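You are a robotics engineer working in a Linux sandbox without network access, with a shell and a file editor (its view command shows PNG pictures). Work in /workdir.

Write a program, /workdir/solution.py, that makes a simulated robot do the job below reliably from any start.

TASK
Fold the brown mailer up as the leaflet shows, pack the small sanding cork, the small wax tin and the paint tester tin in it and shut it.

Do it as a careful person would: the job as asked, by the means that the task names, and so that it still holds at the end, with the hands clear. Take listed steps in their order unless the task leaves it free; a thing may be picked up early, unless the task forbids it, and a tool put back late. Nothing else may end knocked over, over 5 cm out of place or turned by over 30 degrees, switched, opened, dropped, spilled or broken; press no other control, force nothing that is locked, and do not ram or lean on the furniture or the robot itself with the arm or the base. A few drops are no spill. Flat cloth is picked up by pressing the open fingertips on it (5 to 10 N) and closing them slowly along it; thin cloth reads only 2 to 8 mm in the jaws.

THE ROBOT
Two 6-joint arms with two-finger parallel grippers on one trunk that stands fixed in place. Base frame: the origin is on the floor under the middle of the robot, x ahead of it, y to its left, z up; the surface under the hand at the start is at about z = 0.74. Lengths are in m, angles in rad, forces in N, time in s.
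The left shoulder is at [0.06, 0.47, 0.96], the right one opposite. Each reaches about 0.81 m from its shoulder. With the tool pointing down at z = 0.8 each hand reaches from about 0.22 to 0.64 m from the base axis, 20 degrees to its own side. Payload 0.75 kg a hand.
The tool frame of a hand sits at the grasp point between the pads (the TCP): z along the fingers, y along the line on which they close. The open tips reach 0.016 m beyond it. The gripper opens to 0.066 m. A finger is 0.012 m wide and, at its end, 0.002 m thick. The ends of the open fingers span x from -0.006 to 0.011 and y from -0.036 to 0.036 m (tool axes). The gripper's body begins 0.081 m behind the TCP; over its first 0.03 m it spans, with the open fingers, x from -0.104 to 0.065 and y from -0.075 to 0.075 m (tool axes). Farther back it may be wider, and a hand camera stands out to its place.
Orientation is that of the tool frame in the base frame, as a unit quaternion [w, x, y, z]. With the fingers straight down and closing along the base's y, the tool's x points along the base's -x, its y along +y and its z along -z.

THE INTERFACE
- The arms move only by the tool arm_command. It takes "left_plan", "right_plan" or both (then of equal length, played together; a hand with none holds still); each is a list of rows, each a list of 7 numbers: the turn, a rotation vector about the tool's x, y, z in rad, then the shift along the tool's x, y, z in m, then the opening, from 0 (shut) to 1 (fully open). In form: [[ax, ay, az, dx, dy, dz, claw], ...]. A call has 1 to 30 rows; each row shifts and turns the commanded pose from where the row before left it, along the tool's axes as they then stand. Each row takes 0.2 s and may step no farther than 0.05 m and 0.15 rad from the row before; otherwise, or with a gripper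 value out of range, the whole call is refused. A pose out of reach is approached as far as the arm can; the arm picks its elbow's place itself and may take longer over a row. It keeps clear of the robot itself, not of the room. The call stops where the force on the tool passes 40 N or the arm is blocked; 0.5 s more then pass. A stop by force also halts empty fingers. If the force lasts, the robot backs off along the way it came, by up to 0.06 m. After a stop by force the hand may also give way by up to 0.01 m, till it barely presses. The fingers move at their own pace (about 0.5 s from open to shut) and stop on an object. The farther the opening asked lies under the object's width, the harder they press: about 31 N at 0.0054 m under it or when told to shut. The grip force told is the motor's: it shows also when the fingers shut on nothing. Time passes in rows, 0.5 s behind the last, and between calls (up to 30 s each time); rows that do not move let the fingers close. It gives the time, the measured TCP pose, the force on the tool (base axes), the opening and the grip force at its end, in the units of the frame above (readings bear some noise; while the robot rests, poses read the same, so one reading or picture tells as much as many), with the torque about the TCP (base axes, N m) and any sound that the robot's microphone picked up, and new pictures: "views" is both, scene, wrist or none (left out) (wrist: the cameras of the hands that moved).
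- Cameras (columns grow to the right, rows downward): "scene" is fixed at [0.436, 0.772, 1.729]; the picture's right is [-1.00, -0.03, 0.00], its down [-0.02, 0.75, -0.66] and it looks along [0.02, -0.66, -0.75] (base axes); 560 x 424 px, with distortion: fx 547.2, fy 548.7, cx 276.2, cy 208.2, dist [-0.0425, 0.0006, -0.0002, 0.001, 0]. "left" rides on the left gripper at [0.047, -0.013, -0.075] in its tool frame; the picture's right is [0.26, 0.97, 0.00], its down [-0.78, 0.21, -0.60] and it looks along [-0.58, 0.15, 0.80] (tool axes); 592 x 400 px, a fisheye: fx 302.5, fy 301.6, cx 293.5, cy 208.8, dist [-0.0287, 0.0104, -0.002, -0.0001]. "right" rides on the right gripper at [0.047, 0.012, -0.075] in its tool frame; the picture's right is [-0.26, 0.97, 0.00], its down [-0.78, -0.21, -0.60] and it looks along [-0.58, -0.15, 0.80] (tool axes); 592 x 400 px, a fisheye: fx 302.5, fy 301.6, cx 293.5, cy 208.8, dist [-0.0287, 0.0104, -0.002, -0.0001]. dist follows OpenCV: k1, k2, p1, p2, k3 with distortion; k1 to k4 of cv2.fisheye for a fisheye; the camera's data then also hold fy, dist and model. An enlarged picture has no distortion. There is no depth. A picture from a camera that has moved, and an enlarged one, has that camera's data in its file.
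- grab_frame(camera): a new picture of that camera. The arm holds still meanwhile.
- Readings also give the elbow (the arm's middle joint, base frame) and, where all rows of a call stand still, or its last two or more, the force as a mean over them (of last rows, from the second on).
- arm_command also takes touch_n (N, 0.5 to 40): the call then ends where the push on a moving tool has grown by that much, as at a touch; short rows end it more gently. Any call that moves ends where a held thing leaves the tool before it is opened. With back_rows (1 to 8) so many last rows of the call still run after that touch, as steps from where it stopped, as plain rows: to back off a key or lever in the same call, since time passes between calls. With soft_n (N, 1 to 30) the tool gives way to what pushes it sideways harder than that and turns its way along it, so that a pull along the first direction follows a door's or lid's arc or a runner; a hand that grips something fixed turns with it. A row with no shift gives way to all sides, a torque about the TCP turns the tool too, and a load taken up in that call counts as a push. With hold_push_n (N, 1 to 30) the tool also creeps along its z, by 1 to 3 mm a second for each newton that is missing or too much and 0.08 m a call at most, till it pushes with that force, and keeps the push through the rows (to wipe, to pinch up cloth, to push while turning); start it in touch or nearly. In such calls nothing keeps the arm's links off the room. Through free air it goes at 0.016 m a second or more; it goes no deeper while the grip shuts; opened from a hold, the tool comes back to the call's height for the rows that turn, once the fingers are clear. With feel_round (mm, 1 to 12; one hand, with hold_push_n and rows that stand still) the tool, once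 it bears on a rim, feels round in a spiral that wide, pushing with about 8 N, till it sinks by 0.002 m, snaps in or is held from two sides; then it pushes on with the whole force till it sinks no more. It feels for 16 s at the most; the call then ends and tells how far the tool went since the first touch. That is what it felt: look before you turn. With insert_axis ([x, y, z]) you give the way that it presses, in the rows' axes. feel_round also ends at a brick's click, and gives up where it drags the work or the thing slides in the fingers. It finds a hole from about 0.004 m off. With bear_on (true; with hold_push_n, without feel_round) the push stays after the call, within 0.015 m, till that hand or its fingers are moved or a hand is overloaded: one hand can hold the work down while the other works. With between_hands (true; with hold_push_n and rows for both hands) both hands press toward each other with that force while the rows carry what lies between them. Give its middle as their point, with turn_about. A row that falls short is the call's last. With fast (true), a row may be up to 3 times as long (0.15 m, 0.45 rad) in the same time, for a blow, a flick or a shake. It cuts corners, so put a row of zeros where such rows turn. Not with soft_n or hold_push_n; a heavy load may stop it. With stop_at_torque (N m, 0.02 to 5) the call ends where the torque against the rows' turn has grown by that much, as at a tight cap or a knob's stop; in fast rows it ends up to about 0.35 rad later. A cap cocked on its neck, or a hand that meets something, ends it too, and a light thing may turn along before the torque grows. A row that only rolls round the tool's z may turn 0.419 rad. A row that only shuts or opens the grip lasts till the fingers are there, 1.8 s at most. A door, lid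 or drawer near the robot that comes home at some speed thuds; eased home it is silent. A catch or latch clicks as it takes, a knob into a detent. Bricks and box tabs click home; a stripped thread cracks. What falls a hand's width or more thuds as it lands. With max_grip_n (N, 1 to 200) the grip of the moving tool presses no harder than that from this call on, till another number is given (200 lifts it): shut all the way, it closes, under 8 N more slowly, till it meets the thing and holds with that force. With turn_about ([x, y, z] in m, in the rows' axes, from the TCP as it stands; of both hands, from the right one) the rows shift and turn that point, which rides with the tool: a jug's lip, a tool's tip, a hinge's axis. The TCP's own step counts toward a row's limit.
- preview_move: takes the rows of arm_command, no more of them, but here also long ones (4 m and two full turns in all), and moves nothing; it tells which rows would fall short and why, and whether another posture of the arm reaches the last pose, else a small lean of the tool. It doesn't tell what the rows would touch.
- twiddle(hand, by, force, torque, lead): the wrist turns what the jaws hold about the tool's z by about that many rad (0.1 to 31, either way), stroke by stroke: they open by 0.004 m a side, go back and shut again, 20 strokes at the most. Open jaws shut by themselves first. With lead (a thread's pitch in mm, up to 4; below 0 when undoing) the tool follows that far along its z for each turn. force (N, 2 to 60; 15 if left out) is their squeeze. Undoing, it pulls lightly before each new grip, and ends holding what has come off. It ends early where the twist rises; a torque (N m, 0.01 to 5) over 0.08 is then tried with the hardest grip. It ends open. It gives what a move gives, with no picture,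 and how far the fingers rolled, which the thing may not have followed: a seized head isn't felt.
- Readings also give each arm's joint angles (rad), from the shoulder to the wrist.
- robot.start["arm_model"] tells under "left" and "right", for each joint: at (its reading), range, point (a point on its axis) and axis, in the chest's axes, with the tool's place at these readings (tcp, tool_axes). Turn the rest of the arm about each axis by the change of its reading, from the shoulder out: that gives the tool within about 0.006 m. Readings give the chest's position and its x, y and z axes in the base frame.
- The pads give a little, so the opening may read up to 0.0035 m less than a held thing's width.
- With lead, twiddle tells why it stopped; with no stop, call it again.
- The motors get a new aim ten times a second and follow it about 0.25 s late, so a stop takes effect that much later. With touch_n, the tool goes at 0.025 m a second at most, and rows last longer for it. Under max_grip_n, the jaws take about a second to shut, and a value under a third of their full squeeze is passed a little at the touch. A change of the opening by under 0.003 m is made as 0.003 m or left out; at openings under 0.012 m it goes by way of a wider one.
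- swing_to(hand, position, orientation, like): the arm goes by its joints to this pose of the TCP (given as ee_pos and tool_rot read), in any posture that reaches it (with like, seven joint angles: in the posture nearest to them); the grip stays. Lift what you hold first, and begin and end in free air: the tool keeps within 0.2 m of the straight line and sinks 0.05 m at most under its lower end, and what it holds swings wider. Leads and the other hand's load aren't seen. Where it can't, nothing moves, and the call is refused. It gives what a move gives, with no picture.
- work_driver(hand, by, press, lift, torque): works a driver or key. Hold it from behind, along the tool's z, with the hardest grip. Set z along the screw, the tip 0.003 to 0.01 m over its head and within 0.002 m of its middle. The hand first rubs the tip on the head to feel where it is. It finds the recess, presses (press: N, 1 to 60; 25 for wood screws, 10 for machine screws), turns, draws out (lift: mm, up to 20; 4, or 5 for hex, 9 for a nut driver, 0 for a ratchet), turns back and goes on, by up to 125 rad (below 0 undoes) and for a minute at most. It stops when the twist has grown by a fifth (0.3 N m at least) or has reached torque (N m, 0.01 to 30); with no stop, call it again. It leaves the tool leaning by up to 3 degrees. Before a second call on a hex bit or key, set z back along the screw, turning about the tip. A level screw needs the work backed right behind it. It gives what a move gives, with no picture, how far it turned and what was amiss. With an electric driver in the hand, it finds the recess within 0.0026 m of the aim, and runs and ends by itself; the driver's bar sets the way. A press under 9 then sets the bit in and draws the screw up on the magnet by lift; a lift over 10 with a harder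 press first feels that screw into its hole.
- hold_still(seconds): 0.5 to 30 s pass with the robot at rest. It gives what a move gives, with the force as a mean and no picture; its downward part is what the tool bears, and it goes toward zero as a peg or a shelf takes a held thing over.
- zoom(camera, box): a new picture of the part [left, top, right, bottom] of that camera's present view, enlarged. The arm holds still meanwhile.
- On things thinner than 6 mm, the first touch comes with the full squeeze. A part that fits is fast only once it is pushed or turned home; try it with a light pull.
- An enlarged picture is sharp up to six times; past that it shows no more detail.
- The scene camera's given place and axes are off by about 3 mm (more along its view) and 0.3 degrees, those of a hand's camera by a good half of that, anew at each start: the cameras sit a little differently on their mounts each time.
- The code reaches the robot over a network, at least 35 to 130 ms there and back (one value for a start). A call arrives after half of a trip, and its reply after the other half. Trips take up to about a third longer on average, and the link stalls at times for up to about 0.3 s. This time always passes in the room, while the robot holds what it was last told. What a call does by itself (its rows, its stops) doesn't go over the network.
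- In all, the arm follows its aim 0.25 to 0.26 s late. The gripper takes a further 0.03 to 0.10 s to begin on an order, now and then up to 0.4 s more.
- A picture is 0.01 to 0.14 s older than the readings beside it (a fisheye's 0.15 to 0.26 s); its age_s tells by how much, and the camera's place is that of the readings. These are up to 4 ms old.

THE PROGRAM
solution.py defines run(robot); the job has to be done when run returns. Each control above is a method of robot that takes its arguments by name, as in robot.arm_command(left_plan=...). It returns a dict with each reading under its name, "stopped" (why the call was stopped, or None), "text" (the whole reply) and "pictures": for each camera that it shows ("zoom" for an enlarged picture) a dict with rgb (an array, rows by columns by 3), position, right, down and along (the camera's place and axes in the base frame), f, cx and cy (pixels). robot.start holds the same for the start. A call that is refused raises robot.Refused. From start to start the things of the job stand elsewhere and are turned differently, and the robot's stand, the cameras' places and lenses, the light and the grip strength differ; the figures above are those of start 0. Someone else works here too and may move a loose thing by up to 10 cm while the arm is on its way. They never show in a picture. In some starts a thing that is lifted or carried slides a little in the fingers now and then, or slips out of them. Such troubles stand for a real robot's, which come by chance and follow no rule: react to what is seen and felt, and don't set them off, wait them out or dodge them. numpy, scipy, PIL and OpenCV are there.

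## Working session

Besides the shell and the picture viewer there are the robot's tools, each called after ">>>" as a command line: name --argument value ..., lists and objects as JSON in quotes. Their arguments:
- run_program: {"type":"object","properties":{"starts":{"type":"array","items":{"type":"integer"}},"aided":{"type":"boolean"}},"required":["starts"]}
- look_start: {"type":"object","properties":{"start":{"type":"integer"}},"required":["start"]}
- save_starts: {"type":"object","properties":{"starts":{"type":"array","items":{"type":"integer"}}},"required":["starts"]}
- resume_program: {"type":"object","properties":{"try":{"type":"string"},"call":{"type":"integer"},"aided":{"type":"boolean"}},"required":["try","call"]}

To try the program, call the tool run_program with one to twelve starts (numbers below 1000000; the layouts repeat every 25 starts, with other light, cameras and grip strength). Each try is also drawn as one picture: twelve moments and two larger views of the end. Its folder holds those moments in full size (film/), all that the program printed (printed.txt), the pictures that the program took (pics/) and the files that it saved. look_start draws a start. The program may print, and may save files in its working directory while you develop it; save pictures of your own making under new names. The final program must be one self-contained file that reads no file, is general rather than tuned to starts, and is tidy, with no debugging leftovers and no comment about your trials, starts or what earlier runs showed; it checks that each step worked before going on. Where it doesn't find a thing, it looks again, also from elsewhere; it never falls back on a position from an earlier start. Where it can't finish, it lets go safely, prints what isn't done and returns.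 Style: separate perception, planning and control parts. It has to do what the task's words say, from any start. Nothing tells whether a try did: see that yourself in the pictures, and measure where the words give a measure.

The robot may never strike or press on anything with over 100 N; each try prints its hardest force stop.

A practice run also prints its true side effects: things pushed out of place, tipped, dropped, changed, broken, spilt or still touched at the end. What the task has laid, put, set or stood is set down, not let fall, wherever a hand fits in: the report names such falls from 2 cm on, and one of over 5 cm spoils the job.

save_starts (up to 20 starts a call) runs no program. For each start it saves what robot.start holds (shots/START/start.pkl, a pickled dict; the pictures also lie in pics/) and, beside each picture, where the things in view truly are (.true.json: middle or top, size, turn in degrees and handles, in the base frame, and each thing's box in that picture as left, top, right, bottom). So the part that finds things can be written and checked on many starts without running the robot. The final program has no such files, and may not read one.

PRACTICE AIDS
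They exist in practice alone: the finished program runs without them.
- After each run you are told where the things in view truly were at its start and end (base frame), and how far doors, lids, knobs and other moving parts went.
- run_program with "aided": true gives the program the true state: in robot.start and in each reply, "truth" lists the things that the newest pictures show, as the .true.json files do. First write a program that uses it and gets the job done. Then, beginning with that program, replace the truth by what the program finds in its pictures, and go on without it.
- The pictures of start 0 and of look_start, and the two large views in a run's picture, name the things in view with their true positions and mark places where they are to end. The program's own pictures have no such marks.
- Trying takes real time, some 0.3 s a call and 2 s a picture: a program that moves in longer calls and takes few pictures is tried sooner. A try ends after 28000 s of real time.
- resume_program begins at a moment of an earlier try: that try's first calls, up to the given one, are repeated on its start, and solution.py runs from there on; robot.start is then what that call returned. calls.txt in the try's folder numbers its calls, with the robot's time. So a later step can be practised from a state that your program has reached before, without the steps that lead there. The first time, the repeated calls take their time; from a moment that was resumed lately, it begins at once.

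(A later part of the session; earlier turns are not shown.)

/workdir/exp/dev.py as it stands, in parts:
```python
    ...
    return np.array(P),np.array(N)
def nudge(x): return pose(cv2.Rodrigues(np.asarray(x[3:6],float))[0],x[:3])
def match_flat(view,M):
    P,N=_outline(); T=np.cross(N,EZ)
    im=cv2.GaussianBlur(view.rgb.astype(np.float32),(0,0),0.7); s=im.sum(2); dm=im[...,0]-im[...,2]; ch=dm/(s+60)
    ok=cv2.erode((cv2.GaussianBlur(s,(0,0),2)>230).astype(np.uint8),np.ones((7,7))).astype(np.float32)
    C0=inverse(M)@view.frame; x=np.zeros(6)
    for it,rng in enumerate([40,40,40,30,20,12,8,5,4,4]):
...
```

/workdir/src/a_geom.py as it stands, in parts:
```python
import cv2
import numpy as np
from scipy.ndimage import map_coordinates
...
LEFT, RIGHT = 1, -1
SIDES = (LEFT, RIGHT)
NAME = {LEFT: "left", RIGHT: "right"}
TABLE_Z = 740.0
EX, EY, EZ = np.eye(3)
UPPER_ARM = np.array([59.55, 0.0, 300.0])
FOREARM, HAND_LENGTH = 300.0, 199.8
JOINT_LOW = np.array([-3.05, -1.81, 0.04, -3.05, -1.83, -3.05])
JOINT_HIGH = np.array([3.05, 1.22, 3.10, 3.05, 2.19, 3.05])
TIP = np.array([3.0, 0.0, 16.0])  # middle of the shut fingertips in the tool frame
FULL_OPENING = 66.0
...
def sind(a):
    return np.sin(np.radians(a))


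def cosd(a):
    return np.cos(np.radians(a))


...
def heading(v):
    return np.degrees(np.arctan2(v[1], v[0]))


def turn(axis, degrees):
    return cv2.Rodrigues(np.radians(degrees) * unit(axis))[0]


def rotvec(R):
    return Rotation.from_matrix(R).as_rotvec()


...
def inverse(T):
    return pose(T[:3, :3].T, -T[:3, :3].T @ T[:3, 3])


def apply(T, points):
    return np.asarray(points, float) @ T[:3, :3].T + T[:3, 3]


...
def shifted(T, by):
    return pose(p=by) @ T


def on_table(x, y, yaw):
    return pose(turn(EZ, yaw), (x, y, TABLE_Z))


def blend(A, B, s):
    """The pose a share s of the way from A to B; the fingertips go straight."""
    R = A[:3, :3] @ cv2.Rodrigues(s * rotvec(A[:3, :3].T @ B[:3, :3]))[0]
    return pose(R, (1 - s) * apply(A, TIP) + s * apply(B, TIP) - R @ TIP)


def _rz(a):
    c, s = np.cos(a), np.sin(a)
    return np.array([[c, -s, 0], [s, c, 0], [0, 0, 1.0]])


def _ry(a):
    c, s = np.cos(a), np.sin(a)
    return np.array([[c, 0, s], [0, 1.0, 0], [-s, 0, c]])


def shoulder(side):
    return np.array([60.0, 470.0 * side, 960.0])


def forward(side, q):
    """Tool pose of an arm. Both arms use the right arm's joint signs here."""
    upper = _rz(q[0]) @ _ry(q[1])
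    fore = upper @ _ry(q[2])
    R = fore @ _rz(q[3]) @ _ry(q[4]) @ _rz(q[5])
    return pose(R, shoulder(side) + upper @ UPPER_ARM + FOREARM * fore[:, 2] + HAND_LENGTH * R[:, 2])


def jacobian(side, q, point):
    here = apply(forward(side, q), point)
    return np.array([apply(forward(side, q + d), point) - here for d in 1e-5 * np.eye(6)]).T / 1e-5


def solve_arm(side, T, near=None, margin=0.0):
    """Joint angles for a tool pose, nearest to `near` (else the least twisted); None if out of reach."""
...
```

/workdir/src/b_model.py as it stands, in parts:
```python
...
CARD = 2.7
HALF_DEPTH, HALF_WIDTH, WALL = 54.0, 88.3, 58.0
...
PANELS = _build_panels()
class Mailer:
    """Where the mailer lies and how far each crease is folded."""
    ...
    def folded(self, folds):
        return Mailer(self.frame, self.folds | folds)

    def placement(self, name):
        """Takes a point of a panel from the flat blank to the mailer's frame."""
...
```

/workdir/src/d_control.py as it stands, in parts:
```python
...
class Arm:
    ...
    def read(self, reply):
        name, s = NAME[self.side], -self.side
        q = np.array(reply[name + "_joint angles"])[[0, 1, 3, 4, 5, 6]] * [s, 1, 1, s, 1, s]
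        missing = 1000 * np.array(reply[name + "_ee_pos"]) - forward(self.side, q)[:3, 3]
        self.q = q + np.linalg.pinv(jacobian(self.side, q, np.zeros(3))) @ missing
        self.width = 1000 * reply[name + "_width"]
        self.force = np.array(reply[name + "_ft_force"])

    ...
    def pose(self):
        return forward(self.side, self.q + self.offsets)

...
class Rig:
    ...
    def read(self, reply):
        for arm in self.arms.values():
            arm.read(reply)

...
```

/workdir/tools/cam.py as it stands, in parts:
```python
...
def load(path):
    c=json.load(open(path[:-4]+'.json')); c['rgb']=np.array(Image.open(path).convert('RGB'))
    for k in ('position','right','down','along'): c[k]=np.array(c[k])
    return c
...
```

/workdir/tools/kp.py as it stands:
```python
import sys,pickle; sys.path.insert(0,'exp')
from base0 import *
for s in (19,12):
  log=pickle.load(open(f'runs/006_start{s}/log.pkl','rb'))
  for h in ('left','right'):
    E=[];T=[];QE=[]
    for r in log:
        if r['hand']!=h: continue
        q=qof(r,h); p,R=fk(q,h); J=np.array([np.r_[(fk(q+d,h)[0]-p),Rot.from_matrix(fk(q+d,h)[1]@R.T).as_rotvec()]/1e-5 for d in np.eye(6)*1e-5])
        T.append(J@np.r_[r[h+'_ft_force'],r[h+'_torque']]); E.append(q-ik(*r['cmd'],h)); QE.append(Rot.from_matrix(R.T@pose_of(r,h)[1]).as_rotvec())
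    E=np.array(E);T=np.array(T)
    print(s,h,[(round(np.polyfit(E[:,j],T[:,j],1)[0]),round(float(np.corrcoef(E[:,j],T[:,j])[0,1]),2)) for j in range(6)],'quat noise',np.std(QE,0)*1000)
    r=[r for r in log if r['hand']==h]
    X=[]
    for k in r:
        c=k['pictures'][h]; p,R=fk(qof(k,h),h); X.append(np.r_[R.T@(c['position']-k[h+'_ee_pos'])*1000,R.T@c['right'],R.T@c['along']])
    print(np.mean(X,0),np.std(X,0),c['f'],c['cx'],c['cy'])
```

```bash
cd /workdir; cat runs/018*/log.txt | cut -c1-150 | head -5; cat > tools/jm.py <<'EOF'
import sys,pickle,json,glob
exec(''.join(open(f).read() for f in sorted(glob.glob('/workdir/src/*.py'))))
np.set_printoptions(precision=2,suppress=True,linewidth=200)
def J6(s,q):
    T=forward(s,q); return np.array([np.r_[(forward(s,q+d)[:3,3]-T[:3,3])/1000,rotvec(forward(s,q+d)[:3,:3]@T[:3,:3].T)] for d in 1e-5*np.eye(6)]).T/1e-5
for f in sorted(glob.glob('runs/018*/D.pkl')):
  D=pickle.load(open(f,'rb'))
  for s in SIDES:
    k=np.array([d[0] for d in D]); qc=np.array([d[1][s][0] for d in D]); q=np.array([d[1][s][1] for d in D]); e=1000*(qc-q); sg=np.sign(k)
    g=np.array([jacobian(s,v,[0,0,-130])[2] for v in q])/100
    tau=np.array([-J6(s,d[1][s][1]).T@np.r_[d[1][s][2],d[1][s][3]] for d in D])
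    for j in range(6):
        A0=np.c_[np.ones(len(k)),sg]; A=np.c_[A0,g[:,j]-g[:,j].mean(),sg*(abs(g[:,j])-abs(g[:,j]).mean()),sg*(abs(k)-1.5)]
        c0=np.linalg.lstsq(A0,e[:,j],rcond=1e-3)[0]; c=np.linalg.lstsq(A,e[:,j],rcond=1e-3)[0]
        B=np.c_[e[:,j]/1000,np.ones(len(k)),g[:,j]]; K=np.linalg.lstsq(B,tau[:,j],rcond=1e-6)[0]
        print(f[9:-6],s,j,c,'rms %.2f %.2f'%((A0@c0-e[:,j]).std(),(A@c-e[:,j]).std()),'K %.0f res %.3f'%(K[0],(B@K-tau[:,j]).std()),'g %.1f'%g[:,j].mean())
EOF
python3 tools/jm.py
```

```text
start19 1 0 [-0.51  2.16  0.    0.    0.27] rms 1.92 1.91 K 42 res 0.249 g 0.0
start19 1 1 [-1.61 10.37  4.02  2.69 -0.1 ] rms 3.29 1.68 K 123 res 0.305 g -3.5
start19 1 2 [-2.04  5.9   2.98  0.01 -1.21] rms 2.74 2.64 K 106 res 0.476 g -2.4
start19 1 3 [ -3.27   4.01 -17.04   0.8   -0.08] rms 5.48 4.96 K 21 res 0.247 g -0.1
start19 1 4 [ 2.49  4.33 -7.69  5.05 -0.98] rms 3.16 2.89 K 20 res 0.268 g -0.0
start19 1 5 [ 0.23  1.15  0.    0.   -1.88] rms 5.73 5.65 K 2 res 0.047 g 0.0
start19 -1 0 [0.3  1.24 0.   0.   0.96] rms 1.82 1.76 K -16 res 0.266 g 0.0
start19 -1 1 [ 2.19 10.9   4.48  2.8  -0.22] rms 3.97 2.49 K 112 res 0.423 g -3.5
start19 -1 2 [-5.02  6.12  1.76  1.4  -1.22] rms 2.43 2.34 K 72 res 0.442 g -2.4
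start19 -1 3 [-13.09   4.15  -2.62   2.53   0.19] rms 5.17 5.15 K -4 res 0.121 g 0.2
start19 -1 4 [  0.22   4.79 -11.56   3.34  -0.61] rms 3.17 2.54 K 12 res 0.286 g -0.0
start19 -1 5 [11.44  0.85  0.    0.    0.54] rms 6.01 6.00 K 2 res 0.063 g 0.0
start3 1 0 [1.59 2.31 0.   0.   1.38] rms 2.02 1.90 K -11 res 0.218 g 0.0
start3 1 1 [-0.8  10.38  4.11  3.27  0.08] rms 3.52 1.71 K 128 res 0.259 g -3.5
start3 1 2 [-4.73  7.7  -6.98 -0.37 -0.9 ] rms 2.43 2.08 K 123 res 0.413 g -2.4
start3 1 3 [11.24  4.09 -9.36  6.68 -2.09] rms 4.92 4.57 K 25 res 0.250 g -0.1
start3 1 4 [ 0.49  5.26 -0.53 -0.57 -0.46] rms 2.62 2.61 K 33 res 0.223 g -0.0
start3 1 5 [-7.31  1.27  0.    0.    0.04] rms 5.78 5.78 K 4 res 0.058 g 0.0
start3 -1 0 [-0.46  1.4   0.    0.    1.23] rms 2.03 1.94 K 12 res 0.213 g 0.0
start3 -1 1 [-0.92 12.22  4.54  2.62  0.13] rms 3.62 1.91 K 109 res 0.322 g -3.6
start3 -1 2 [-0.38  5.62  1.31  1.83 -1.02] rms 2.40 2.33 K 115 res 0.478 g -2.4
start3 -1 3 [-1.84  3.95  2.66 -0.43 -1.14] rms 4.69 4.65 K -6 res 0.149 g 0.2
start3 -1 4 [-1.84  5.05 -6.77  1.18 -0.55] rms 2.79 2.55 K 14 res 0.250 g -0.0
start3 -1 5 [ 3.9   0.98  0.    0.   -0.12] rms 6.00 6.00 K 3 res 0.054 g 0.0cat: 'runs/018*/log.txt': No such file or directory
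```

```bash
cd /workdir && cat > tools/jm.py <<'EOF'
import sys,pickle,json,glob
exec(''.join(open(f).read() for f in sorted(glob.glob('/workdir/src/*.py'))))
np.set_printoptions(precision=1,suppress=True,linewidth=200)
def J6(s,q):
    T=forward(s,q); return np.array([np.r_[(forward(s,q+d)[:3,3]-T[:3,3])/1000,rotvec(forward(s,q+d)[:3,:3]@T[:3,:3].T)] for d in 1e-5*np.eye(6)]).T/1e-5
for f in sorted(glob.glob('runs/018*/D.pkl')):
  D=pickle.load(open(f,'rb'))
  for s in SIDES:
    k=np.array([d[0] for d in D]); qc=np.array([d[1][s][0] for d in D]); q=np.array([d[1][s][1] for d in D]); sg=np.sign(k)[:,None]
    g=np.array([jacobian(s,v,[0,0,-130])[2] for v in q])/100; c=np.array([350,470*s,1000])
    def err(x):
        R=cv2.Rodrigues(x[3:6]/1000)[0]; E=pose(R,x[:3]+c-R@c)
        return 1000*(np.array([solve_arm(s,E@forward(s,a),a) for a in qc])-q)
    def res(x): return np.r_[(err(x)-sg*(x[6:12]+x[12:18]*abs(g))-x[18:24]*g).ravel(),x*.02]
    x=least_squares(res,np.zeros(24)).x; r=res(x)[:-24].reshape(-1,6)
    print(f[9:-6],s,'E',x[:6],'band',x[6:12],'load',x[12:18],'sag',x[18:24],'rms',r.std(0),'slow',(r*sg)[abs(k)==2].mean(0))
    tau=np.array([-J6(s,d[1][s][1]).T@np.r_[d[1][s][2],d[1][s][3]] for d in D]); e=err(x)
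    print('   tau',np.round((tau*sg).mean(0),2).tolist(),'K',(tau*sg).mean(0)/(e*sg).mean(0)*1000)
EOF
python3 tools/jm.py; cat tools/kp.py | tail -8
```

```text
start19 1 E [  1.2  -0.3   4.6  -8.5 -21.8   1.1] band [2.2 1.4 7.2 2.1 3.4 1.7] load [ 0.   2.6 -0.7  1.8  4.2  0. ] sag [ 0.   4.2  3.9 16.4  6.5  0. ] rms [1.8 1.7 2.1 3.3 2.6 4.1] slow [ 0.1 -0.  -0.7 -0.2 -0.5 -0.9]
   tau [0.11, 1.33, 0.89, 0.23, 0.1, 0.04] K [ 51.  123.  149.1  86.   22.8  22.5]
start19 -1 E [ -0.9  -0.2   2.3  17.  -11.8   1.6] band [2.1 1.4 2.6 1.7 3.5 2. ] load [0.  2.7 1.4 4.5 2.8 0. ] sag [-0.   4.1  0.9  2.4  5.8  0. ] rms [1.7 2.  2.4 2.8 2.5 3.9] slow [ 0.5 -0.1 -0.6 -0.  -0.4  0.4]
   tau [-0.07, 1.31, 0.69, -0.04, 0.06, 0.05] K [-31.9 116.6 112.6 -16.7  14.4  26.2]
start3 1 E [ -0.9  -0.7   2.6 -15.4 -12.4   0.2] band [ 1.9 -0.7  4.2  2.1  4.5  1.9] load [ 0.   3.2  0.9  7.8  0.9 -0. ] sag [ 0.   4.4  1.6  5.6 11.7  0. ] rms [2.  1.7 2.2 3.2 2.6 4.5] slow [ 0.7  0.1 -0.6 -1.1 -0.3  0.1]
   tau [-0.07, 1.37, 1.05, 0.23, 0.25, 0.05] K [-35.2 122.6 161.2  70.6  48.8  28. ]
start3 -1 E [  1.2   0.8   4.8  14.1 -18.5   2.7] band [1.6 2.9 1.6 1.8 4.4 2.2] load [-0.   2.5  1.5  2.   0.   0. ] sag [ 0.   4.7  3.2 18.2  7.7  0. ] rms [2.  2.  2.2 2.8 2.4 4.3] slow [ 0.6  0.  -0.6 -0.7 -0.3  0. ]
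   tau [0.02, 1.38, 0.81, -0.06, 0.09, 0.04] K [ 13.5 112.1 141.9 -25.2  17.8  16.8]
        T.append(J@np.r_[r[h+'_ft_force'],r[h+'_torque']]); E.append(q-ik(*r['cmd'],h)); QE.append(Rot.from_matrix(R.T@pose_of(r,h)[1]).as_rotvec())
    E=np.array(E);T=np.array(T)
    print(s,h,[(round(np.polyfit(E[:,j],T[:,j],1)[0]),round(float(np.corrcoef(E[:,j],T[:,j])[0,1]),2)) for j in range(6)],'quat noise',np.std(QE,0)*1000)
    r=[r for r in log if r['hand']==h]
    X=[]
    for k in r:
        c=k['pictures'][h]; p,R=fk(qof(k,h),h); X.append(np.r_[R.T@(c['position']-k[h+'_ee_pos'])*1000,R.T@c['right'],R.T@c['along']])
    print(np.mean(X,0),np.std(X,0),c['f'],c['cx'],c['cy'])
```

```bash
cd /workdir && cat >> tools/jm.py <<'EOF'
tipe=np.array([jacobian(s,a,TIP)@b/1000 for a,b in zip(q,r)])
print(np.c_[k,e,tipe,tau*10][:20]); print(tipe.std(0)); print(np.corrcoef(r.T))
EOF
python3 tools/jm.py | tail -28
```

```text
   tau [0.02, 1.38, 0.81, -0.06, 0.09, 0.04] K [ 13.5 112.1 141.9 -25.2  17.8  16.8]
[[  1.   -0.4  -5.9  -1.9   6.6   0.4  -4.1   1.    0.3   0.7  -1.2  11.7   4.8   0.6   1.    0.8]
 [  2.    1.1  -3.6  -3.1   1.7   4.3   2.1   0.4  -0.1   0.1  -3.5  10.1   7.9  -0.8   1.3   0.6]
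 [ -1.    1.6 -26.4 -11.6  -5.3  -8.    6.9  -0.7   0.4  -0.8   1.6 -17.5  -9.1  -0.1  -1.6  -0.6]
 [ -2.   -2.4 -28.4 -11.3  -3.9  -8.    2.6  -0.1  -0.7  -0.2   0.3 -18.4 -12.7  -0.7  -3.1  -0.7]
 [  1.    0.4  -6.7  -0.6  11.7   7.    3.2   0.   -0.4  -0.1   1.2  10.4   9.1  -3.1   2.5   0.2]
 [  2.    2.   -5.9  -2.5  12.5   9.6   2.3  -0.3   0.5   0.4   2.7   9.    6.   -0.9   0.8   0.5]
 [ -1.    0.5 -35.1 -15.7   1.6  -2.8  -4.    0.2   0.5  -0.    4.  -18.9  -5.6   3.4   4.5  -0.2]
 [ -2.   -2.2 -37.4  -9.3   7.1  -3.4  -5.1  -0.6  -0.2   0.1   1.8 -24.  -11.3   5.5   5.5  -0.2]
 [  1.   -2.1  -2.1  -3.9   9.5   0.9  -1.4   0.4  -0.7  -0.8   0.3  14.9  13.7  -1.9  -0.5   0.8]
 [  2.    3.4  -5.1  -2.1   2.1   3.1   0.7  -0.9  -0.1  -0.5   5.1  15.1  11.1  -2.4  -0.9  -0.6]
 [ -1.   -4.9 -29.6 -17.9   4.   -7.8  -8.1   1.2  -0.3   0.5  -0.3 -18.1  -8.    0.9  -3.5  -0.6]
 [ -2.   -5.  -32.3 -15.3   1.4  -4.8  -3.2   1.2  -1.    0.6  -1.1 -22.1 -12.6   2.1  -2.6  -0.4]
 [  1.    1.4  -6.8  -0.9   1.2   0.   -2.1   0.7  -0.    0.2   5.1   8.7   6.3   0.5   2.6  -0.5]
 [  2.    0.5  -6.6  -1.9   1.2   2.4  -2.    0.8  -0.3   0.4   4.3   8.5   4.3   0.3   0.9  -0.7]
 [ -1.   -2.5 -30.8 -14.    0.8  -7.   -7.    0.3   0.1  -0.2   1.5 -16.8  -5.7   0.   -0.   -0.2]
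 [ -2.   -0.5 -31.8 -11.2  -1.2  -8.2  -8.2  -0.8  -0.1  -0.7   1.2 -21.6 -14.   -0.7  -1.7  -1.1]
 [  1.    0.1  -0.6  -4.5   4.1   6.4   4.9   0.4  -0.3  -0.4   0.9   6.1   9.7  -0.5   4.6   0.8]
 [  2.    0.5  -3.3  -5.1   0.7  10.2   4.2  -0.   -0.    0.5   3.3  11.2  11.3  -1.5   3.6   0.1]
 [ -1.   -1.9 -21.  -15.9   4.4  -6.1 -10.2   0.7   0.3  -0.6   1.2 -19.8 -11.    0.9  -0.6  -1. ]
 [ -2.   -3.9 -22.5 -16.1   8.2  -2.7  -2.6   0.6   0.2  -0.   -0.6 -18.4 -11.8   1.2  -2.3  -0.3]]
[0.6 0.6 0.5]
[[ 1.   0.   0.  -0.4 -0.   0.6]
 [ 0.   1.  -0.7  0.1  0.2 -0. ]
 [ 0.  -0.7  1.  -0.  -0.4  0. ]
 [-0.4  0.1 -0.   1.   0.  -0.6]
 [-0.   0.2 -0.4  0.   1.   0.2]
 [ 0.6 -0.   0.  -0.6  0.2  1. ]]
```

```bash
cd /workdir && mkdir -p old && cp -r src exp/dev.py old/
python3 - <<'EOF'
s=open('src/a_geom.py').read()
i=s.index('def forward(')
s=s[:i]+'''def _links(side, q):
    """Joint axes, a point on each, and the tool pose. Both arms use the right arm's joint signs here."""
    upper = _rz(q[0]) @ _ry(q[1])
    fore = upper @ _ry(q[2]) @ _rz(q[3])
    R = fore @ _ry(q[4]) @ _rz(q[5])
    elbow = shoulder(side) + upper @ UPPER_ARM
    wrist = elbow + FOREARM * fore[:, 2]
    axes = np.array([EZ, upper[:, 1], upper[:, 1], fore[:, 2], fore[:, 1], R[:, 2]])
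    points = np.array([shoulder(side), shoulder(side), elbow, wrist, wrist, wrist])
    return axes, points, pose(R, wrist + HAND_LENGTH * R[:, 2])


def forward(side, q):
    return _links(side, q)[2]


def jacobian(side, q, point=TIP):
    """Shift of a point of the tool (first three rows) and turn of the tool, for each joint."""
    axes, points, T = _links(side, q)
    return np.hstack([np.cross(axes, apply(T, point) - points), axes]).T


def solve_arm(side, T, margin=0.0):
    """Joint angles for a tool pose; None if it is out of reach or within `margin` of a limit."""
    w = T[:3, 3] - HAND_LENGTH * T[:3, 2] - shoulder(side)
    upper, kink = np.linalg.norm(UPPER_ARM), np.arctan2(UPPER_ARM[0], UPPER_ARM[2])
    reach = np.linalg.norm(w)
    if not 120 < reach < upper + FOREARM - 1 - 100 * margin:
        return None
    bend = np.arccos((reach**2 - upper**2 - FOREARM**2) / (2 * upper * FOREARM))
    lean = np.arctan2(np.hypot(w[0], w[1]), w[2]) - np.arctan2(FOREARM * np.sin(bend), upper + FOREARM * np.cos(bend))
    waist = np.arctan2(w[1], w[0])
    M = (_rz(waist) @ _ry(lean + bend)).T @ T[:3, :3]
    q = np.array([waist, lean - kink, bend + kink, np.arctan2(M[1, 2], M[0, 2]),
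                  np.arccos(np.clip(M[2, 2], -1, 1)), np.arctan2(M[2, 1], -M[2, 0])])
    return q if np.all(q > JOINT_LOW + margin) and np.all(q < JOINT_HIGH - margin) else None


class Step(NamedTuple):
    """A waypoint of a hand: its pose, its opening, and the force (N) that its fingertips exert."""

    pose: np.ndarray
    opening: float
    push: np.ndarray = np.zeros(3)

    def placed(self, frame):
        return Step(frame @ self.pose, self.opening, frame[:3, :3] @ self.push)

    def mirrored(self, side):
        """A step planned for the left hand, as the hand on `side` makes it."""
        S = np.diag([1.0, side, 1.0, 1.0])
        return Step(S @ self.pose @ S, self.opening, S[:3, :3] @ self.push)

    def moved(self, by):
        return Step(shifted(self.pose, by), self.opening)

    def pushing(self, push):
        return Step(self.pose, self.opening, np.asarray(push, float))

    def opened(self, opening):
        return Step(self.pose, opening, self.push)

    def toward(self, other, s):
        return Step(blend(self.pose, other.pose, s), (1 - s) * self.opening + s * other.opening,
                    (1 - s) * self.push + s * other.push)


class Trouble(Exception):
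    """A step could not be done."""


'''
s=s.replace("JOINT_LOW = np.array([-3.05, -1.81, 0.04, -3.05, -1.83, -3.05])","JOINT_LOW = np.array([-3.05, -1.81, 0.04, -3.05, 0.03, -3.05])  # the wrist keeps to one side of straight")
s=s.replace("import cv2\n","from typing import NamedTuple\n\nimport cv2\n",1)
s=s.replace('''def on_table(''','''def nudge(x):
    """The pose for a small shift (mm) and turn (rad), given as six numbers."""
    return pose(cv2.Rodrigues(np.array(x[3:6], float))[0], x[:3])


def on_table(''')
open('src/a_geom.py','w').write(s)
EOF
rm src/d_control.py; cat > src/e_control.py <<'EOF'
# ======================================================================================
# Control
# ======================================================================================


class Servo:
    """How far a command must lead the soft, sticky joints. A Kalman filter refines it in free air.

    The state: the error of the reckoned command pose, then for each joint a factor on its friction,
    a factor on its sag, and a drifting remainder.
    """

    FRICTION = np.array([2.0, 1.3, 3.0, 2.0, 4.0, 2.0]) / 1000
    FRICTION_PER_LEVER = np.array([0.0, 2.75, 1.3, 3.0, 3.0, 0.0]) / 1e5
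    SAG_PER_LEVER = np.array([0.0, 4.35, 2.4, 8.0, 8.0, 0.0]) / 1e5
    STIFFNESS = np.array([70.0, 300.0, 250.0, 20.0, 100.0, 10.0]) * 1000  # N mm per rad
    NOISE = np.repeat([0.7, 0.004], 3)
    DRIFT = np.repeat([0.0, 0.0, 0.0, 0.0004], 6)

    def __init__(self, side, q):
        self.side = side
        self.factors = np.repeat([1.0, 1.0, 0.0], 6)
        self.covariance = np.diag(np.repeat([0.0, 0.2, 0.2, 0.001], 6) ** 2)
        self.restart(q, 6.0, 0.025)

    def restart(self, q, shift=0.3, tilt=0.002):
        """Takes the pose at `q` for the robot's present command, good to `shift` mm and `tilt` rad."""
        self.aim, self.sense = q, np.zeros(6)
        self.command = forward(self.side, q)
        self.anchor = self.command[:3, 3]
        self.covariance[:6], self.covariance[:, :6] = 0.0, 0.0
        self.covariance[:6, :6] = np.diag(np.repeat([shift, tilt], 3) ** 2)

    def _lead_terms(self):
        lever = jacobian(self.side, self.aim, [0, 0, -130])[2]
        friction = self.sense * (self.FRICTION + self.FRICTION_PER_LEVER * np.abs(lever))
        return np.hstack([np.diag(friction), np.diag(self.SAG_PER_LEVER * lever), np.eye(6)])

    def command_for(self, aim, push):
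        self.sense = np.clip(self.sense + (aim - self.aim) / 0.0006, -1, 1)
        self.aim = aim
        strain = jacobian(self.side, aim)[:3].T @ push / self.STIFFNESS
        return forward(self.side, aim + self._lead_terms() @ self.factors + strain)

    def learn(self, q):
        """Takes in where the joints came to rest after a move through free air."""
        J = jacobian(self.side, q)
        spread = np.eye(6)
        spread[:3, 3:] = np.cross(np.eye(3), apply(self.command, TIP) - self.anchor).T
        H = np.hstack([spread, -J @ self._lead_terms()])
        P = self.covariance + np.diag(self.DRIFT**2)
        S = H @ P @ H.T + np.diag(self.NOISE**2)
        surprise = J @ (q - self.aim)
        if surprise @ np.linalg.solve(S, surprise) > 60:
            self.covariance = P + np.diag((3 * self.DRIFT) ** 2)
            return
        gain = np.linalg.solve(S, H @ P).T
        change = gain @ surprise
        self.covariance = P - gain @ S @ gain.T
        self.factors += change[6:]
        self.command = shifted(nudge(change) @ shifted(self.command, -self.anchor), self.anchor)


class Arm:
    """One arm: its readings, its calibration and the step that it was last sent to."""

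    def __init__(self, side, reply):
        self.side = side
        self.offsets = np.zeros(6)
        self.read(reply)
        self.servo = Servo(side, self.q)
        self.opening, self.push = self.width, np.zeros(3)

    def read(self, reply):
        name, s = NAME[self.side], -self.side
        q = np.array(reply[name + "_joint angles"])[[0, 1, 3, 4, 5, 6]] * [s, 1, 1, s, 1, s]
        missing = 1000 * np.array(reply[name + "_ee_pos"]) - forward(self.side, q)[:3, 3]
        self.q = q + np.linalg.pinv(jacobian(self.side, q, np.zeros(3))[:3]) @ missing
        self.width = 1000 * reply[name + "_width"]
        self.force = np.array(reply[name + "_ft_force"])

    @property
    def pose(self):
        return forward(self.side, self.q + self.offsets)

    @property
    def goal(self):
        return Step(forward(self.side, self.servo.aim + self.offsets), self.opening, self.push)

    @property
    def miss(self):
        """From where the fingertips were sent to where they are."""
        return apply(self.pose, TIP) - apply(self.goal.pose, TIP)

    def joints_for(self, T):
        q = solve_arm(self.side, T)
        if q is None:
            raise Trouble(f"the {NAME[self.side]} hand cannot reach {np.round(T[:3, 3])}")
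        return q

    def command_for(self, step):
        self.opening, self.push = step.opening, step.push
        return self.servo.command_for(self.joints_for(step.pose) - self.offsets, step.push)

    def row_to(self, command):
        change = inverse(self.servo.command) @ command
        self.servo.command = command
        claw = np.clip(self.opening / FULL_OPENING, 0, 1)
        return [float(x) for x in (*rotvec(change[:3, :3]), *change[:3, 3] / 1000, claw)]

    def stopped(self):
        self.servo.restart(self.q)
        self.push = np.zeros(3)


def rows_between(A, B, speed, turn_speed=0.13):
    way = np.linalg.norm(apply(B, TIP) - apply(A, TIP))
    angle = np.linalg.norm(rotvec(A[:3, :3].T @ B[:3, :3]))
    return max(1, int(np.ceil(max(way / speed, angle / turn_speed))))


class Rig:
    """Moves the hands along true poses, given in the base frame."""

    def __init__(self, robot):
        self.robot = robot
        self.arms = {side: Arm(side, robot.start) for side in SIDES}

    def move(self, side, steps, speed=12.0, free=False, **options):
        self.follow({side: steps}, speed, free, **options)

    def follow(self, paths, speed=12.0, free=False, **options):
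        """Takes each hand in `paths` straight from step to step, all in time; `speed` is in mm a row.

        `free` says that the hands touch nothing at the end.
        """
        dense = {side: [self.arms[side].goal] for side in paths}
        for steps in zip(*paths.values()):
            legs = [(dense[side][-1], step) for side, step in zip(paths, steps)]
            rows = max(rows_between(a.pose, b.pose, speed) for a, b in legs)
            for side, (a, b) in zip(paths, legs):
                dense[side] += [a.toward(b, (i + 1) / rows) for i in range(rows)]
        self._play({side: steps[1:] for side, steps in dense.items()}, free, **options)

    def swing(self, goals):
        """Takes each hand in `goals` through free air to its step, by the shortest way for the joints."""
        ways = {}
        for side, step in goals.items():
            arm = self.arms[side]
            ways[side] = np.array([arm.servo.aim + arm.offsets, arm.joints_for(step.pose)])
        rows = 2 + int(max((np.abs(way[1] - way[0]) * [12, 12, 10, 7, 7, 7]).max() for way in ways.values()))
        self._play({side: [Step(forward(side, q), goals[side].opening) for q in np.linspace(*way, rows)[1:]]
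                    for side, way in ways.items()}, free=True)

    def wait(self, seconds):
        self._read(self.robot.hold_still(seconds=seconds))

    def _play(self, paths, free, **options):
        arms = [self.arms[side] for side in paths]
        for arm in arms:
            for step in paths[arm.side]:
                arm.joints_for(step.pose)
        plans = {arm.side: [] for arm in arms}
        for steps in zip(*paths.values()):
            legs = [(arm.servo.command, arm.command_for(step)) for arm, step in zip(arms, steps)]
            rows = max(rows_between(A, B, 45.0, 0.148) for A, B in legs)
            for arm, (A, B) in zip(arms, legs):
                plans[arm.side] += [arm.row_to(blend(A, B, (i + 1) / rows)) for i in range(rows)]
        for first in range(0, len(plans[arms[0].side]), 30):
            rows = {NAME[side] + "_plan": plan[first:first + 30] for side, plan in plans.items()}
            reply = self.robot.arm_command(**rows, **options)
            self._read(reply)
            if reply["stopped"]:
                for arm in arms:
                    arm.stopped()
                raise Trouble(reply["stopped"])
        if free and "out of reach" not in reply["text"]:
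            for arm in arms:
                arm.servo.learn(arm.q)

    def _read(self, reply):
        for arm in self.arms.values():
            arm.read(reply)


EOF
cat > tools/clear.py <<'EOF'
# offline clearance checker
import glob
exec(''.join(open(f).read() for f in sorted(glob.glob('/workdir/src/*.py'))))
from scipy.spatial import ConvexHull
import itertools
np.set_printoptions(precision=1,suppress=True,linewidth=200)
class Hull:
    def __init__(s,pts,d=6):
        pts=np.array(pts,float); h=ConvexHull(pts); s.eq=np.unique(np.round(h.equations,5),axis=0); P=[pts]
        for t in h.simplices:
            for a,b in ((0,1),(1,2),(0,2)):
                a,b=pts[t[a]],pts[t[b]]; P.append(np.linspace(a,b,int(np.linalg.norm(a-b)/d)+2))
        P=np.vstack(P); _,i=np.unique(np.round(P/(d*.6)),axis=0,return_index=True); s.P=np.vstack([pts,P[i]]); s.c=pts.mean(0); s.r=np.linalg.norm(pts-s.c,axis=1).max(); s.pts=pts; s.tri=h.simplices
    def sd(s,P): return (P@s.eq[:,:3].T+s.eq[:,3]).max(1)
def box(x,y,z): return list(itertools.product(x,y,z))
_sec=[(16,(-2.5,8.5),(0,2)),(2.5,(-7,11),(.3,7)),(-32,(-21,18),(4,22.3)),(-55,(-28,28),(6.5,26)),(-77,(-28,28),(6.5,26))]
FING={j:[Hull(box(a[1],np.array(a[2])*j,[a[0]])+box(b[1],np.array(b[2])*j,[b[0]]),4) for a,b in zip(_sec,_sec[1:])] for j in (1,-1)}
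BODY={s:dict(rail=Hull(box((-19,19),(-75,75),(-100,-77))),body=Hull(box((-30,30),(-33,33),(-225,-100)),10),d405=Hull(box((-115,-65),(-25,25),(-140,-96))),brk=Hull(box((-70,-19),(-10,10),(-125,-100))),cam=Hull(box((40,65),(-12.5*s-14,-12.5*s+14),(-92,-70))+box([19],(-8,8),(-100,-85)))) for s in SIDES}
FORE=Hull(box((-28,28),(-28,28),(-300,0)),14)
PH={n:Hull([(*p,z) for p in P.polygon for z in (0,CARD)],4) for n,P in PANELS.items()}
PLAT=Hull(box((0,180),(-600,600),(790,833)),15)
def hand_parts(side,step):
    T=step.pose; o=[(('tip' if i==0 else 'fing')+'+-'[j<0],h,T@pose(p=(0,j*step.opening/2,0))) for j in (1,-1) for i,h in enumerate(FING[j])]
    o+=[(n,h,T) for n,h in BODY[side].items()]
    q=solve_arm(side,T)
    if q is not None: o.append(('fore',FORE,pose(_rz(q[0])@_ry(q[1]+q[2]),apply(T,[0,0,-200]))))
    return o
def nm(n): return n if isinstance(n,str) else n[0].replace(' ','_')+'LR'[n[1]<0]
def card_parts(m): return [(nm(n),PH[n],m.frame@m.placement(n)) for n in PANELS]
def dist(A,B,lim):
    out={}
    for na,ha,Ta in A:
        for nb,hb,Tb in B:
            T=inverse(Tb)@Ta
            if hb.sd(apply(T,ha.c)[None])[0]-ha.r>lim: continue
            d=hb.sd(apply(T,ha.P)).min()
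            if d>lim: continue
            d2=ha.sd(apply(inverse(T),hb.P)).min(); d=min(d,d2) if min(d,d2)<0 else max(d,d2)
            if d<lim: out[na,nb]=min(d,out.get((na,nb),99))
    return out
def check(title,frames,lim=8,skip=(),quiet=False):
    "frames: list of (mailer,{side:step in base frame})"
    worst={}; Q={s:[] for s in SIDES}
    def put(k,d,i):
        if d<worst.get(k,(99,))[0]: worst[k]=(d,i)
    for i,(m,st) in enumerate(frames):
        C=card_parts(m); H={s:hand_parts(s,t) for s,t in st.items()}
        for s in H:
            L='LR'[s<0]; q=solve_arm(s,st[s].pose)
            if q is None: put((L,'UNREACH'),-99,i)
            else: Q[s].append(np.r_[np.linalg.norm(apply(st[s].pose,[0,0,-200])-shoulder(s)),np.degrees(q[3:])])
            for (a,b),d in dist(H[s],C,lim).items():
                if not (a.startswith('tip') and b in skip): put((L+a,b),d,i)
            for (a,b),d in dist(H[s],[('plat',PLAT,np.eye(4))],25).items(): put((L+a,b),d-15,i)
            for n,h,T in H[s]:
                z=apply(T,h.pts)[:,2].min()-TABLE_Z
                if z<lim and not n.startswith('tip'): put((L+n,'table'),z,i)
        if len(H)==2:
            for (a,b),d in dist(H[LEFT],H[RIGHT],lim+10).items(): put(('L'+a,'R'+b),d-10,i)
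    if not quiet:
        print('##',title,*[f"| {'LR'[s<0]} reach {np.max(q,0)[0]:.0f} q345 {np.min(q,0)[1:].round()}..{np.max(q,0)[1:].round()}" for s,q in Q.items() if q])
        print('   ',', '.join(f'{a}/{b} {d:.0f}@{i}' for (a,b),(d,i) in sorted(worst.items(),key=lambda t:t[1])[:12]))
    return worst,Q
EOF
```

```text
(no output)
```

```bash
cd /workdir && cat > src/d_plan.py <<'EOF'
# ======================================================================================
# Planning. Strokes are lists of steps for the left hand in the mailer's frame; the right hand
# mirrors them. `end` is BACK or FRONT.
# ======================================================================================

BACK, FRONT = 1, -1
WALL_AT = {BACK: "back", FRONT: "front"}
EAR_AT = {BACK: "back ear", FRONT: "front ear"}
WIDE = 62.0
SKIN = CARD / 2 + 1.0  # from the middle of the card to the middle of a fingertip that touches it


def hand(point, tilt, roll, opening=0.0, jaw=0, toward=-90.0):
    """The step that puts a fingertip (`jaw` +1 or -1), or the middle between both, at `point`.

    The fingers lean by `tilt` to point `toward` that heading. At `roll` 0 the jaw +1 lies toward the lid and
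    the hand's camera outward; at 90 that jaw lies outward and the camera toward the front.
    """
    upright = np.array([[0, 1.0, 0], [1, 0, 0], [0, 0, -1]])
    R = turn([sind(toward), -cosd(toward), 0], tilt) @ turn(EZ, roll + toward + 90) @ upright
    return Step(pose(R, point - R @ (TIP + jaw * (opening / 2 + 1) * EY)), opening)


def behind_wall(end, angle, height, v):
    """The place of a fingertip on the outside of the front or back wall, `height` from its crease."""
    return np.array([end * (HALF_DEPTH + height * cosd(angle) + SKIN * sind(angle)), v,
                     CARD / 2 + height * sind(angle) - SKIN * cosd(angle)])


def at_edge(point):
    return hand(point, 15, 90, WIDE, 1)


def nip_arc(start, radius, top, force):
    """A fingertip that presses against a flap's cut edge carries it up by friction."""
    return [at_edge(start + radius * np.array([0, cosd(a) - 1, sind(a)])).pushing([0, -force * cosd(a), -force * sind(a)])
            for a in np.linspace(0, top, 5)[1:]]


def under_ear(end):
    """The outer jaw slides under a raised ear as a wedge, and on under its wall."""
    slide = [hand([end * 86, v, z], 58, 90, WIDE, 1) for v, z in ((146, 12), (141, 3), (124, 3), (96, 4))]
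    return slide + [hand(behind_wall(end, a, h, v), 58, 90 - end * a / 2, WIDE, 1) for a, h, v in ((20, 36, 90), (24, 42, 74))]


def wall_between_jaws(end, angles):
    return [hand(behind_wall(end, a, 42, 74), 58 if end == BACK else 58 - a / 6, 90 - end * min(a - 12, 90), WIDE, 1) for a in angles]


def wall_over(end, angles):
    """The shut fingers push the wall from behind."""
    return [hand(behind_wall(end, a - 3, 42, 70), 50, 0, toward=-90 - end * np.interp(a, [90, 140], [25, 5])) for a in angles]


def floor_hold(end):
    return hand([-25 if end == BACK else 0, 74, CARD], 54, 0, 36)


def side_hold(end):
    return hand([0, 165, CARD], 45, 0, WIDE)


EOF
cat > tools/c1.py <<'EOF'
exec(open('/workdir/tools/clear.py').read())
for end,x0,base in ((BACK,310,{}),(FRONT,380,{'back':86})):
    M=on_table(x0,0,0); W=WALL_AT[end]; E=(EAR_AT[end],LEFT); m=Mailer(M,base)
    hold=floor_hold(end).mirrored(RIGHT).placed(M); sk=('floor',W,nm(E),'innerR')
    check('nip',[(m.folded({E:a}),{LEFT:s.placed(M),RIGHT:hold}) for a,s in zip((9,18,27,36),nip_arc(np.array([end*78,135,1]),49,36,5))],skip=sk)
    check('under',[(m.folded({E:e,W:a}),{LEFT:s.placed(M),RIGHT:hold}) for (e,a),s in zip(((12,0),(12,0),(12,0),(28,0),(30,18),(30,24)),under_ear(end))],skip=sk)
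    A=np.arange(30,111,10); check('jaws',[(m.folded({E:15,W:a}),{LEFT:s.placed(M),RIGHT:hold}) for a,s in zip(A,wall_between_jaws(end,A))],skip=sk)
    hold=side_hold(end).mirrored(RIGHT).placed(M)
    A=np.arange(45,171,12); check('over',[(m.folded({E:15 if a<150 else 0,W:max(a,58)}),{LEFT:s.placed(M),RIGHT:hold}) for a,s in zip(A,wall_over(end,A))],skip=sk)
EOF
python3 tools/c1.py
```

```text
## nip | L reach 461 q345 [-17.  40. -33.]..[-16.  43. -31.] | R reach 329 q345 [ 123.   44. -163.]..[ 123.   44. -163.]
    Rtip+/outerR 1@0, Rtip-/outerR 1@0, Rfing+/outerR 2@0, Rcam/innerR 2@0, Rfing+/floor 2@0, Rfing-/floor 2@0, Rfing-/outerR 2@0, Rcam/table 3@0, Rfing+/table 4@0, Rfing-/table 4@0, Rfing+/front_earR 5@0, Rtip+/front 5@0
## under | L reach 415 q345 [-99.  45.  54.]..[-95.  50.  62.] | R reach 329 q345 [ 123.   44. -163.]..[ 123.   44. -163.]
    Lfing+/back_earL -4@5, Lfing+/back -0@5, Rtip+/outerR 1@0, Rtip-/outerR 1@0, Rfing+/outerR 2@0, Rcam/innerR 2@0, Rfing+/floor 2@0, Rfing-/floor 2@0, Rfing-/outerR 2@0, Rcam/table 3@0, Rfing+/table 4@0, Rfing-/table 4@0
## jaws | L reach 410 q345 [-114.   44.   68.]..[-99.  46. 155.] | R reach 329 q345 [ 123.   44. -163.]..[ 123.   44. -163.]
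    Lfing+/back_earL -7@1, Lfing+/wingL -4@3, Lfing+/back -2@3, Rtip+/outerR 1@0, Rtip-/outerR 1@0, Rfing+/outerR 2@0, Rcam/innerR 2@0, Rfing+/floor 2@0, Rfing-/floor 2@0, Rfing-/outerR 2@0, Ltip+/wingL 3@6, Rcam/table 3@0
## over | L reach 480 q345 [-99.  39. 124.]..[-62.  59. 144.] | R reach 300 q345 [ 104.   38. -157.]..[ 104.   38. -157.]
    Lfing-/wingL -9@3, Lrail/wingL -7@1, Lfing+/wingL -6@1, Lfing-/back_earL -4@1, Lfing-/back -4@0, Lfing+/lid -3@1, Lfing-/lid -2@2, Lfing+/back -1@1, Ltip-/lid -0@4, Ltip+/lid -0@1, Ltip-/wingL 2@4, Ld405/tuck 3@3
## nip | L reach 403 q345 [-19.  30. -40.]..[-16.  34. -37.] | R reach 400 q345 [ 101.   43. -145.]..[ 101.   43. -145.]
    Rcam/innerR 1@0, Rtip+/outerR 1@0, Rtip-/outerR 1@0, Rfing+/floor 2@0, Rfing+/outerR 2@0, Rfing-/floor 2@0, Rfing-/outerR 2@0, Rcam/table 3@0, Rfing+/table 4@0, Rfing-/table 4@0
## under | L reach 335 q345 [-120.   45.   56.]..[-114.   51.   75.] | R reach 400 q345 [ 101.   43. -145.]..[ 101.   43. -145.]
    Lfing+/front_earL -5@5, Lfing+/front 1@5, Rcam/innerR 1@0, Rtip+/outerR 1@0, Rtip-/outerR 1@0, Rfing+/floor 2@0, Rfing+/outerR 2@0, Rfing-/floor 2@0, Rfing-/outerR 2@0, Rcam/table 3@0, Rfing+/table 4@0, Rfing-/table 4@0
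## jaws | L reach 402 q345 [-113.   31.  -69.]..[-71.  38.  42.] | R reach 400 q345 [ 101.   43. -145.]..[ 101.   43. -145.]
    Rfing+/front_earR -8@8, Lfing+/front_earL -7@2, Lrail/wingL -3@8, Lfing+/front -3@4, Rcam/innerR 1@0, Rtip+/outerR 1@0, Rtip-/outerR 1@0, Rfing+/floor 2@0, Rfing+/outerR 2@0, Rfing-/floor 2@0, Rfing-/outerR 2@0, Rcam/table 3@0
## over | L reach 380 q345 [-168.   27.  142.]..[-106.   35.  175.] | R reach 361 q345 [  87.   40. -142.]..[  87.   40. -142.]
    Lrail/plat -11@0, Lfing+/front_earL -4@1, Lfing+/front -4@0, Lfing-/front -1@1, Lfing-/front_earL 4@1, Rfing+/table 7@0, Rfing-/table 7@0, Lbody/plat 8@0
```

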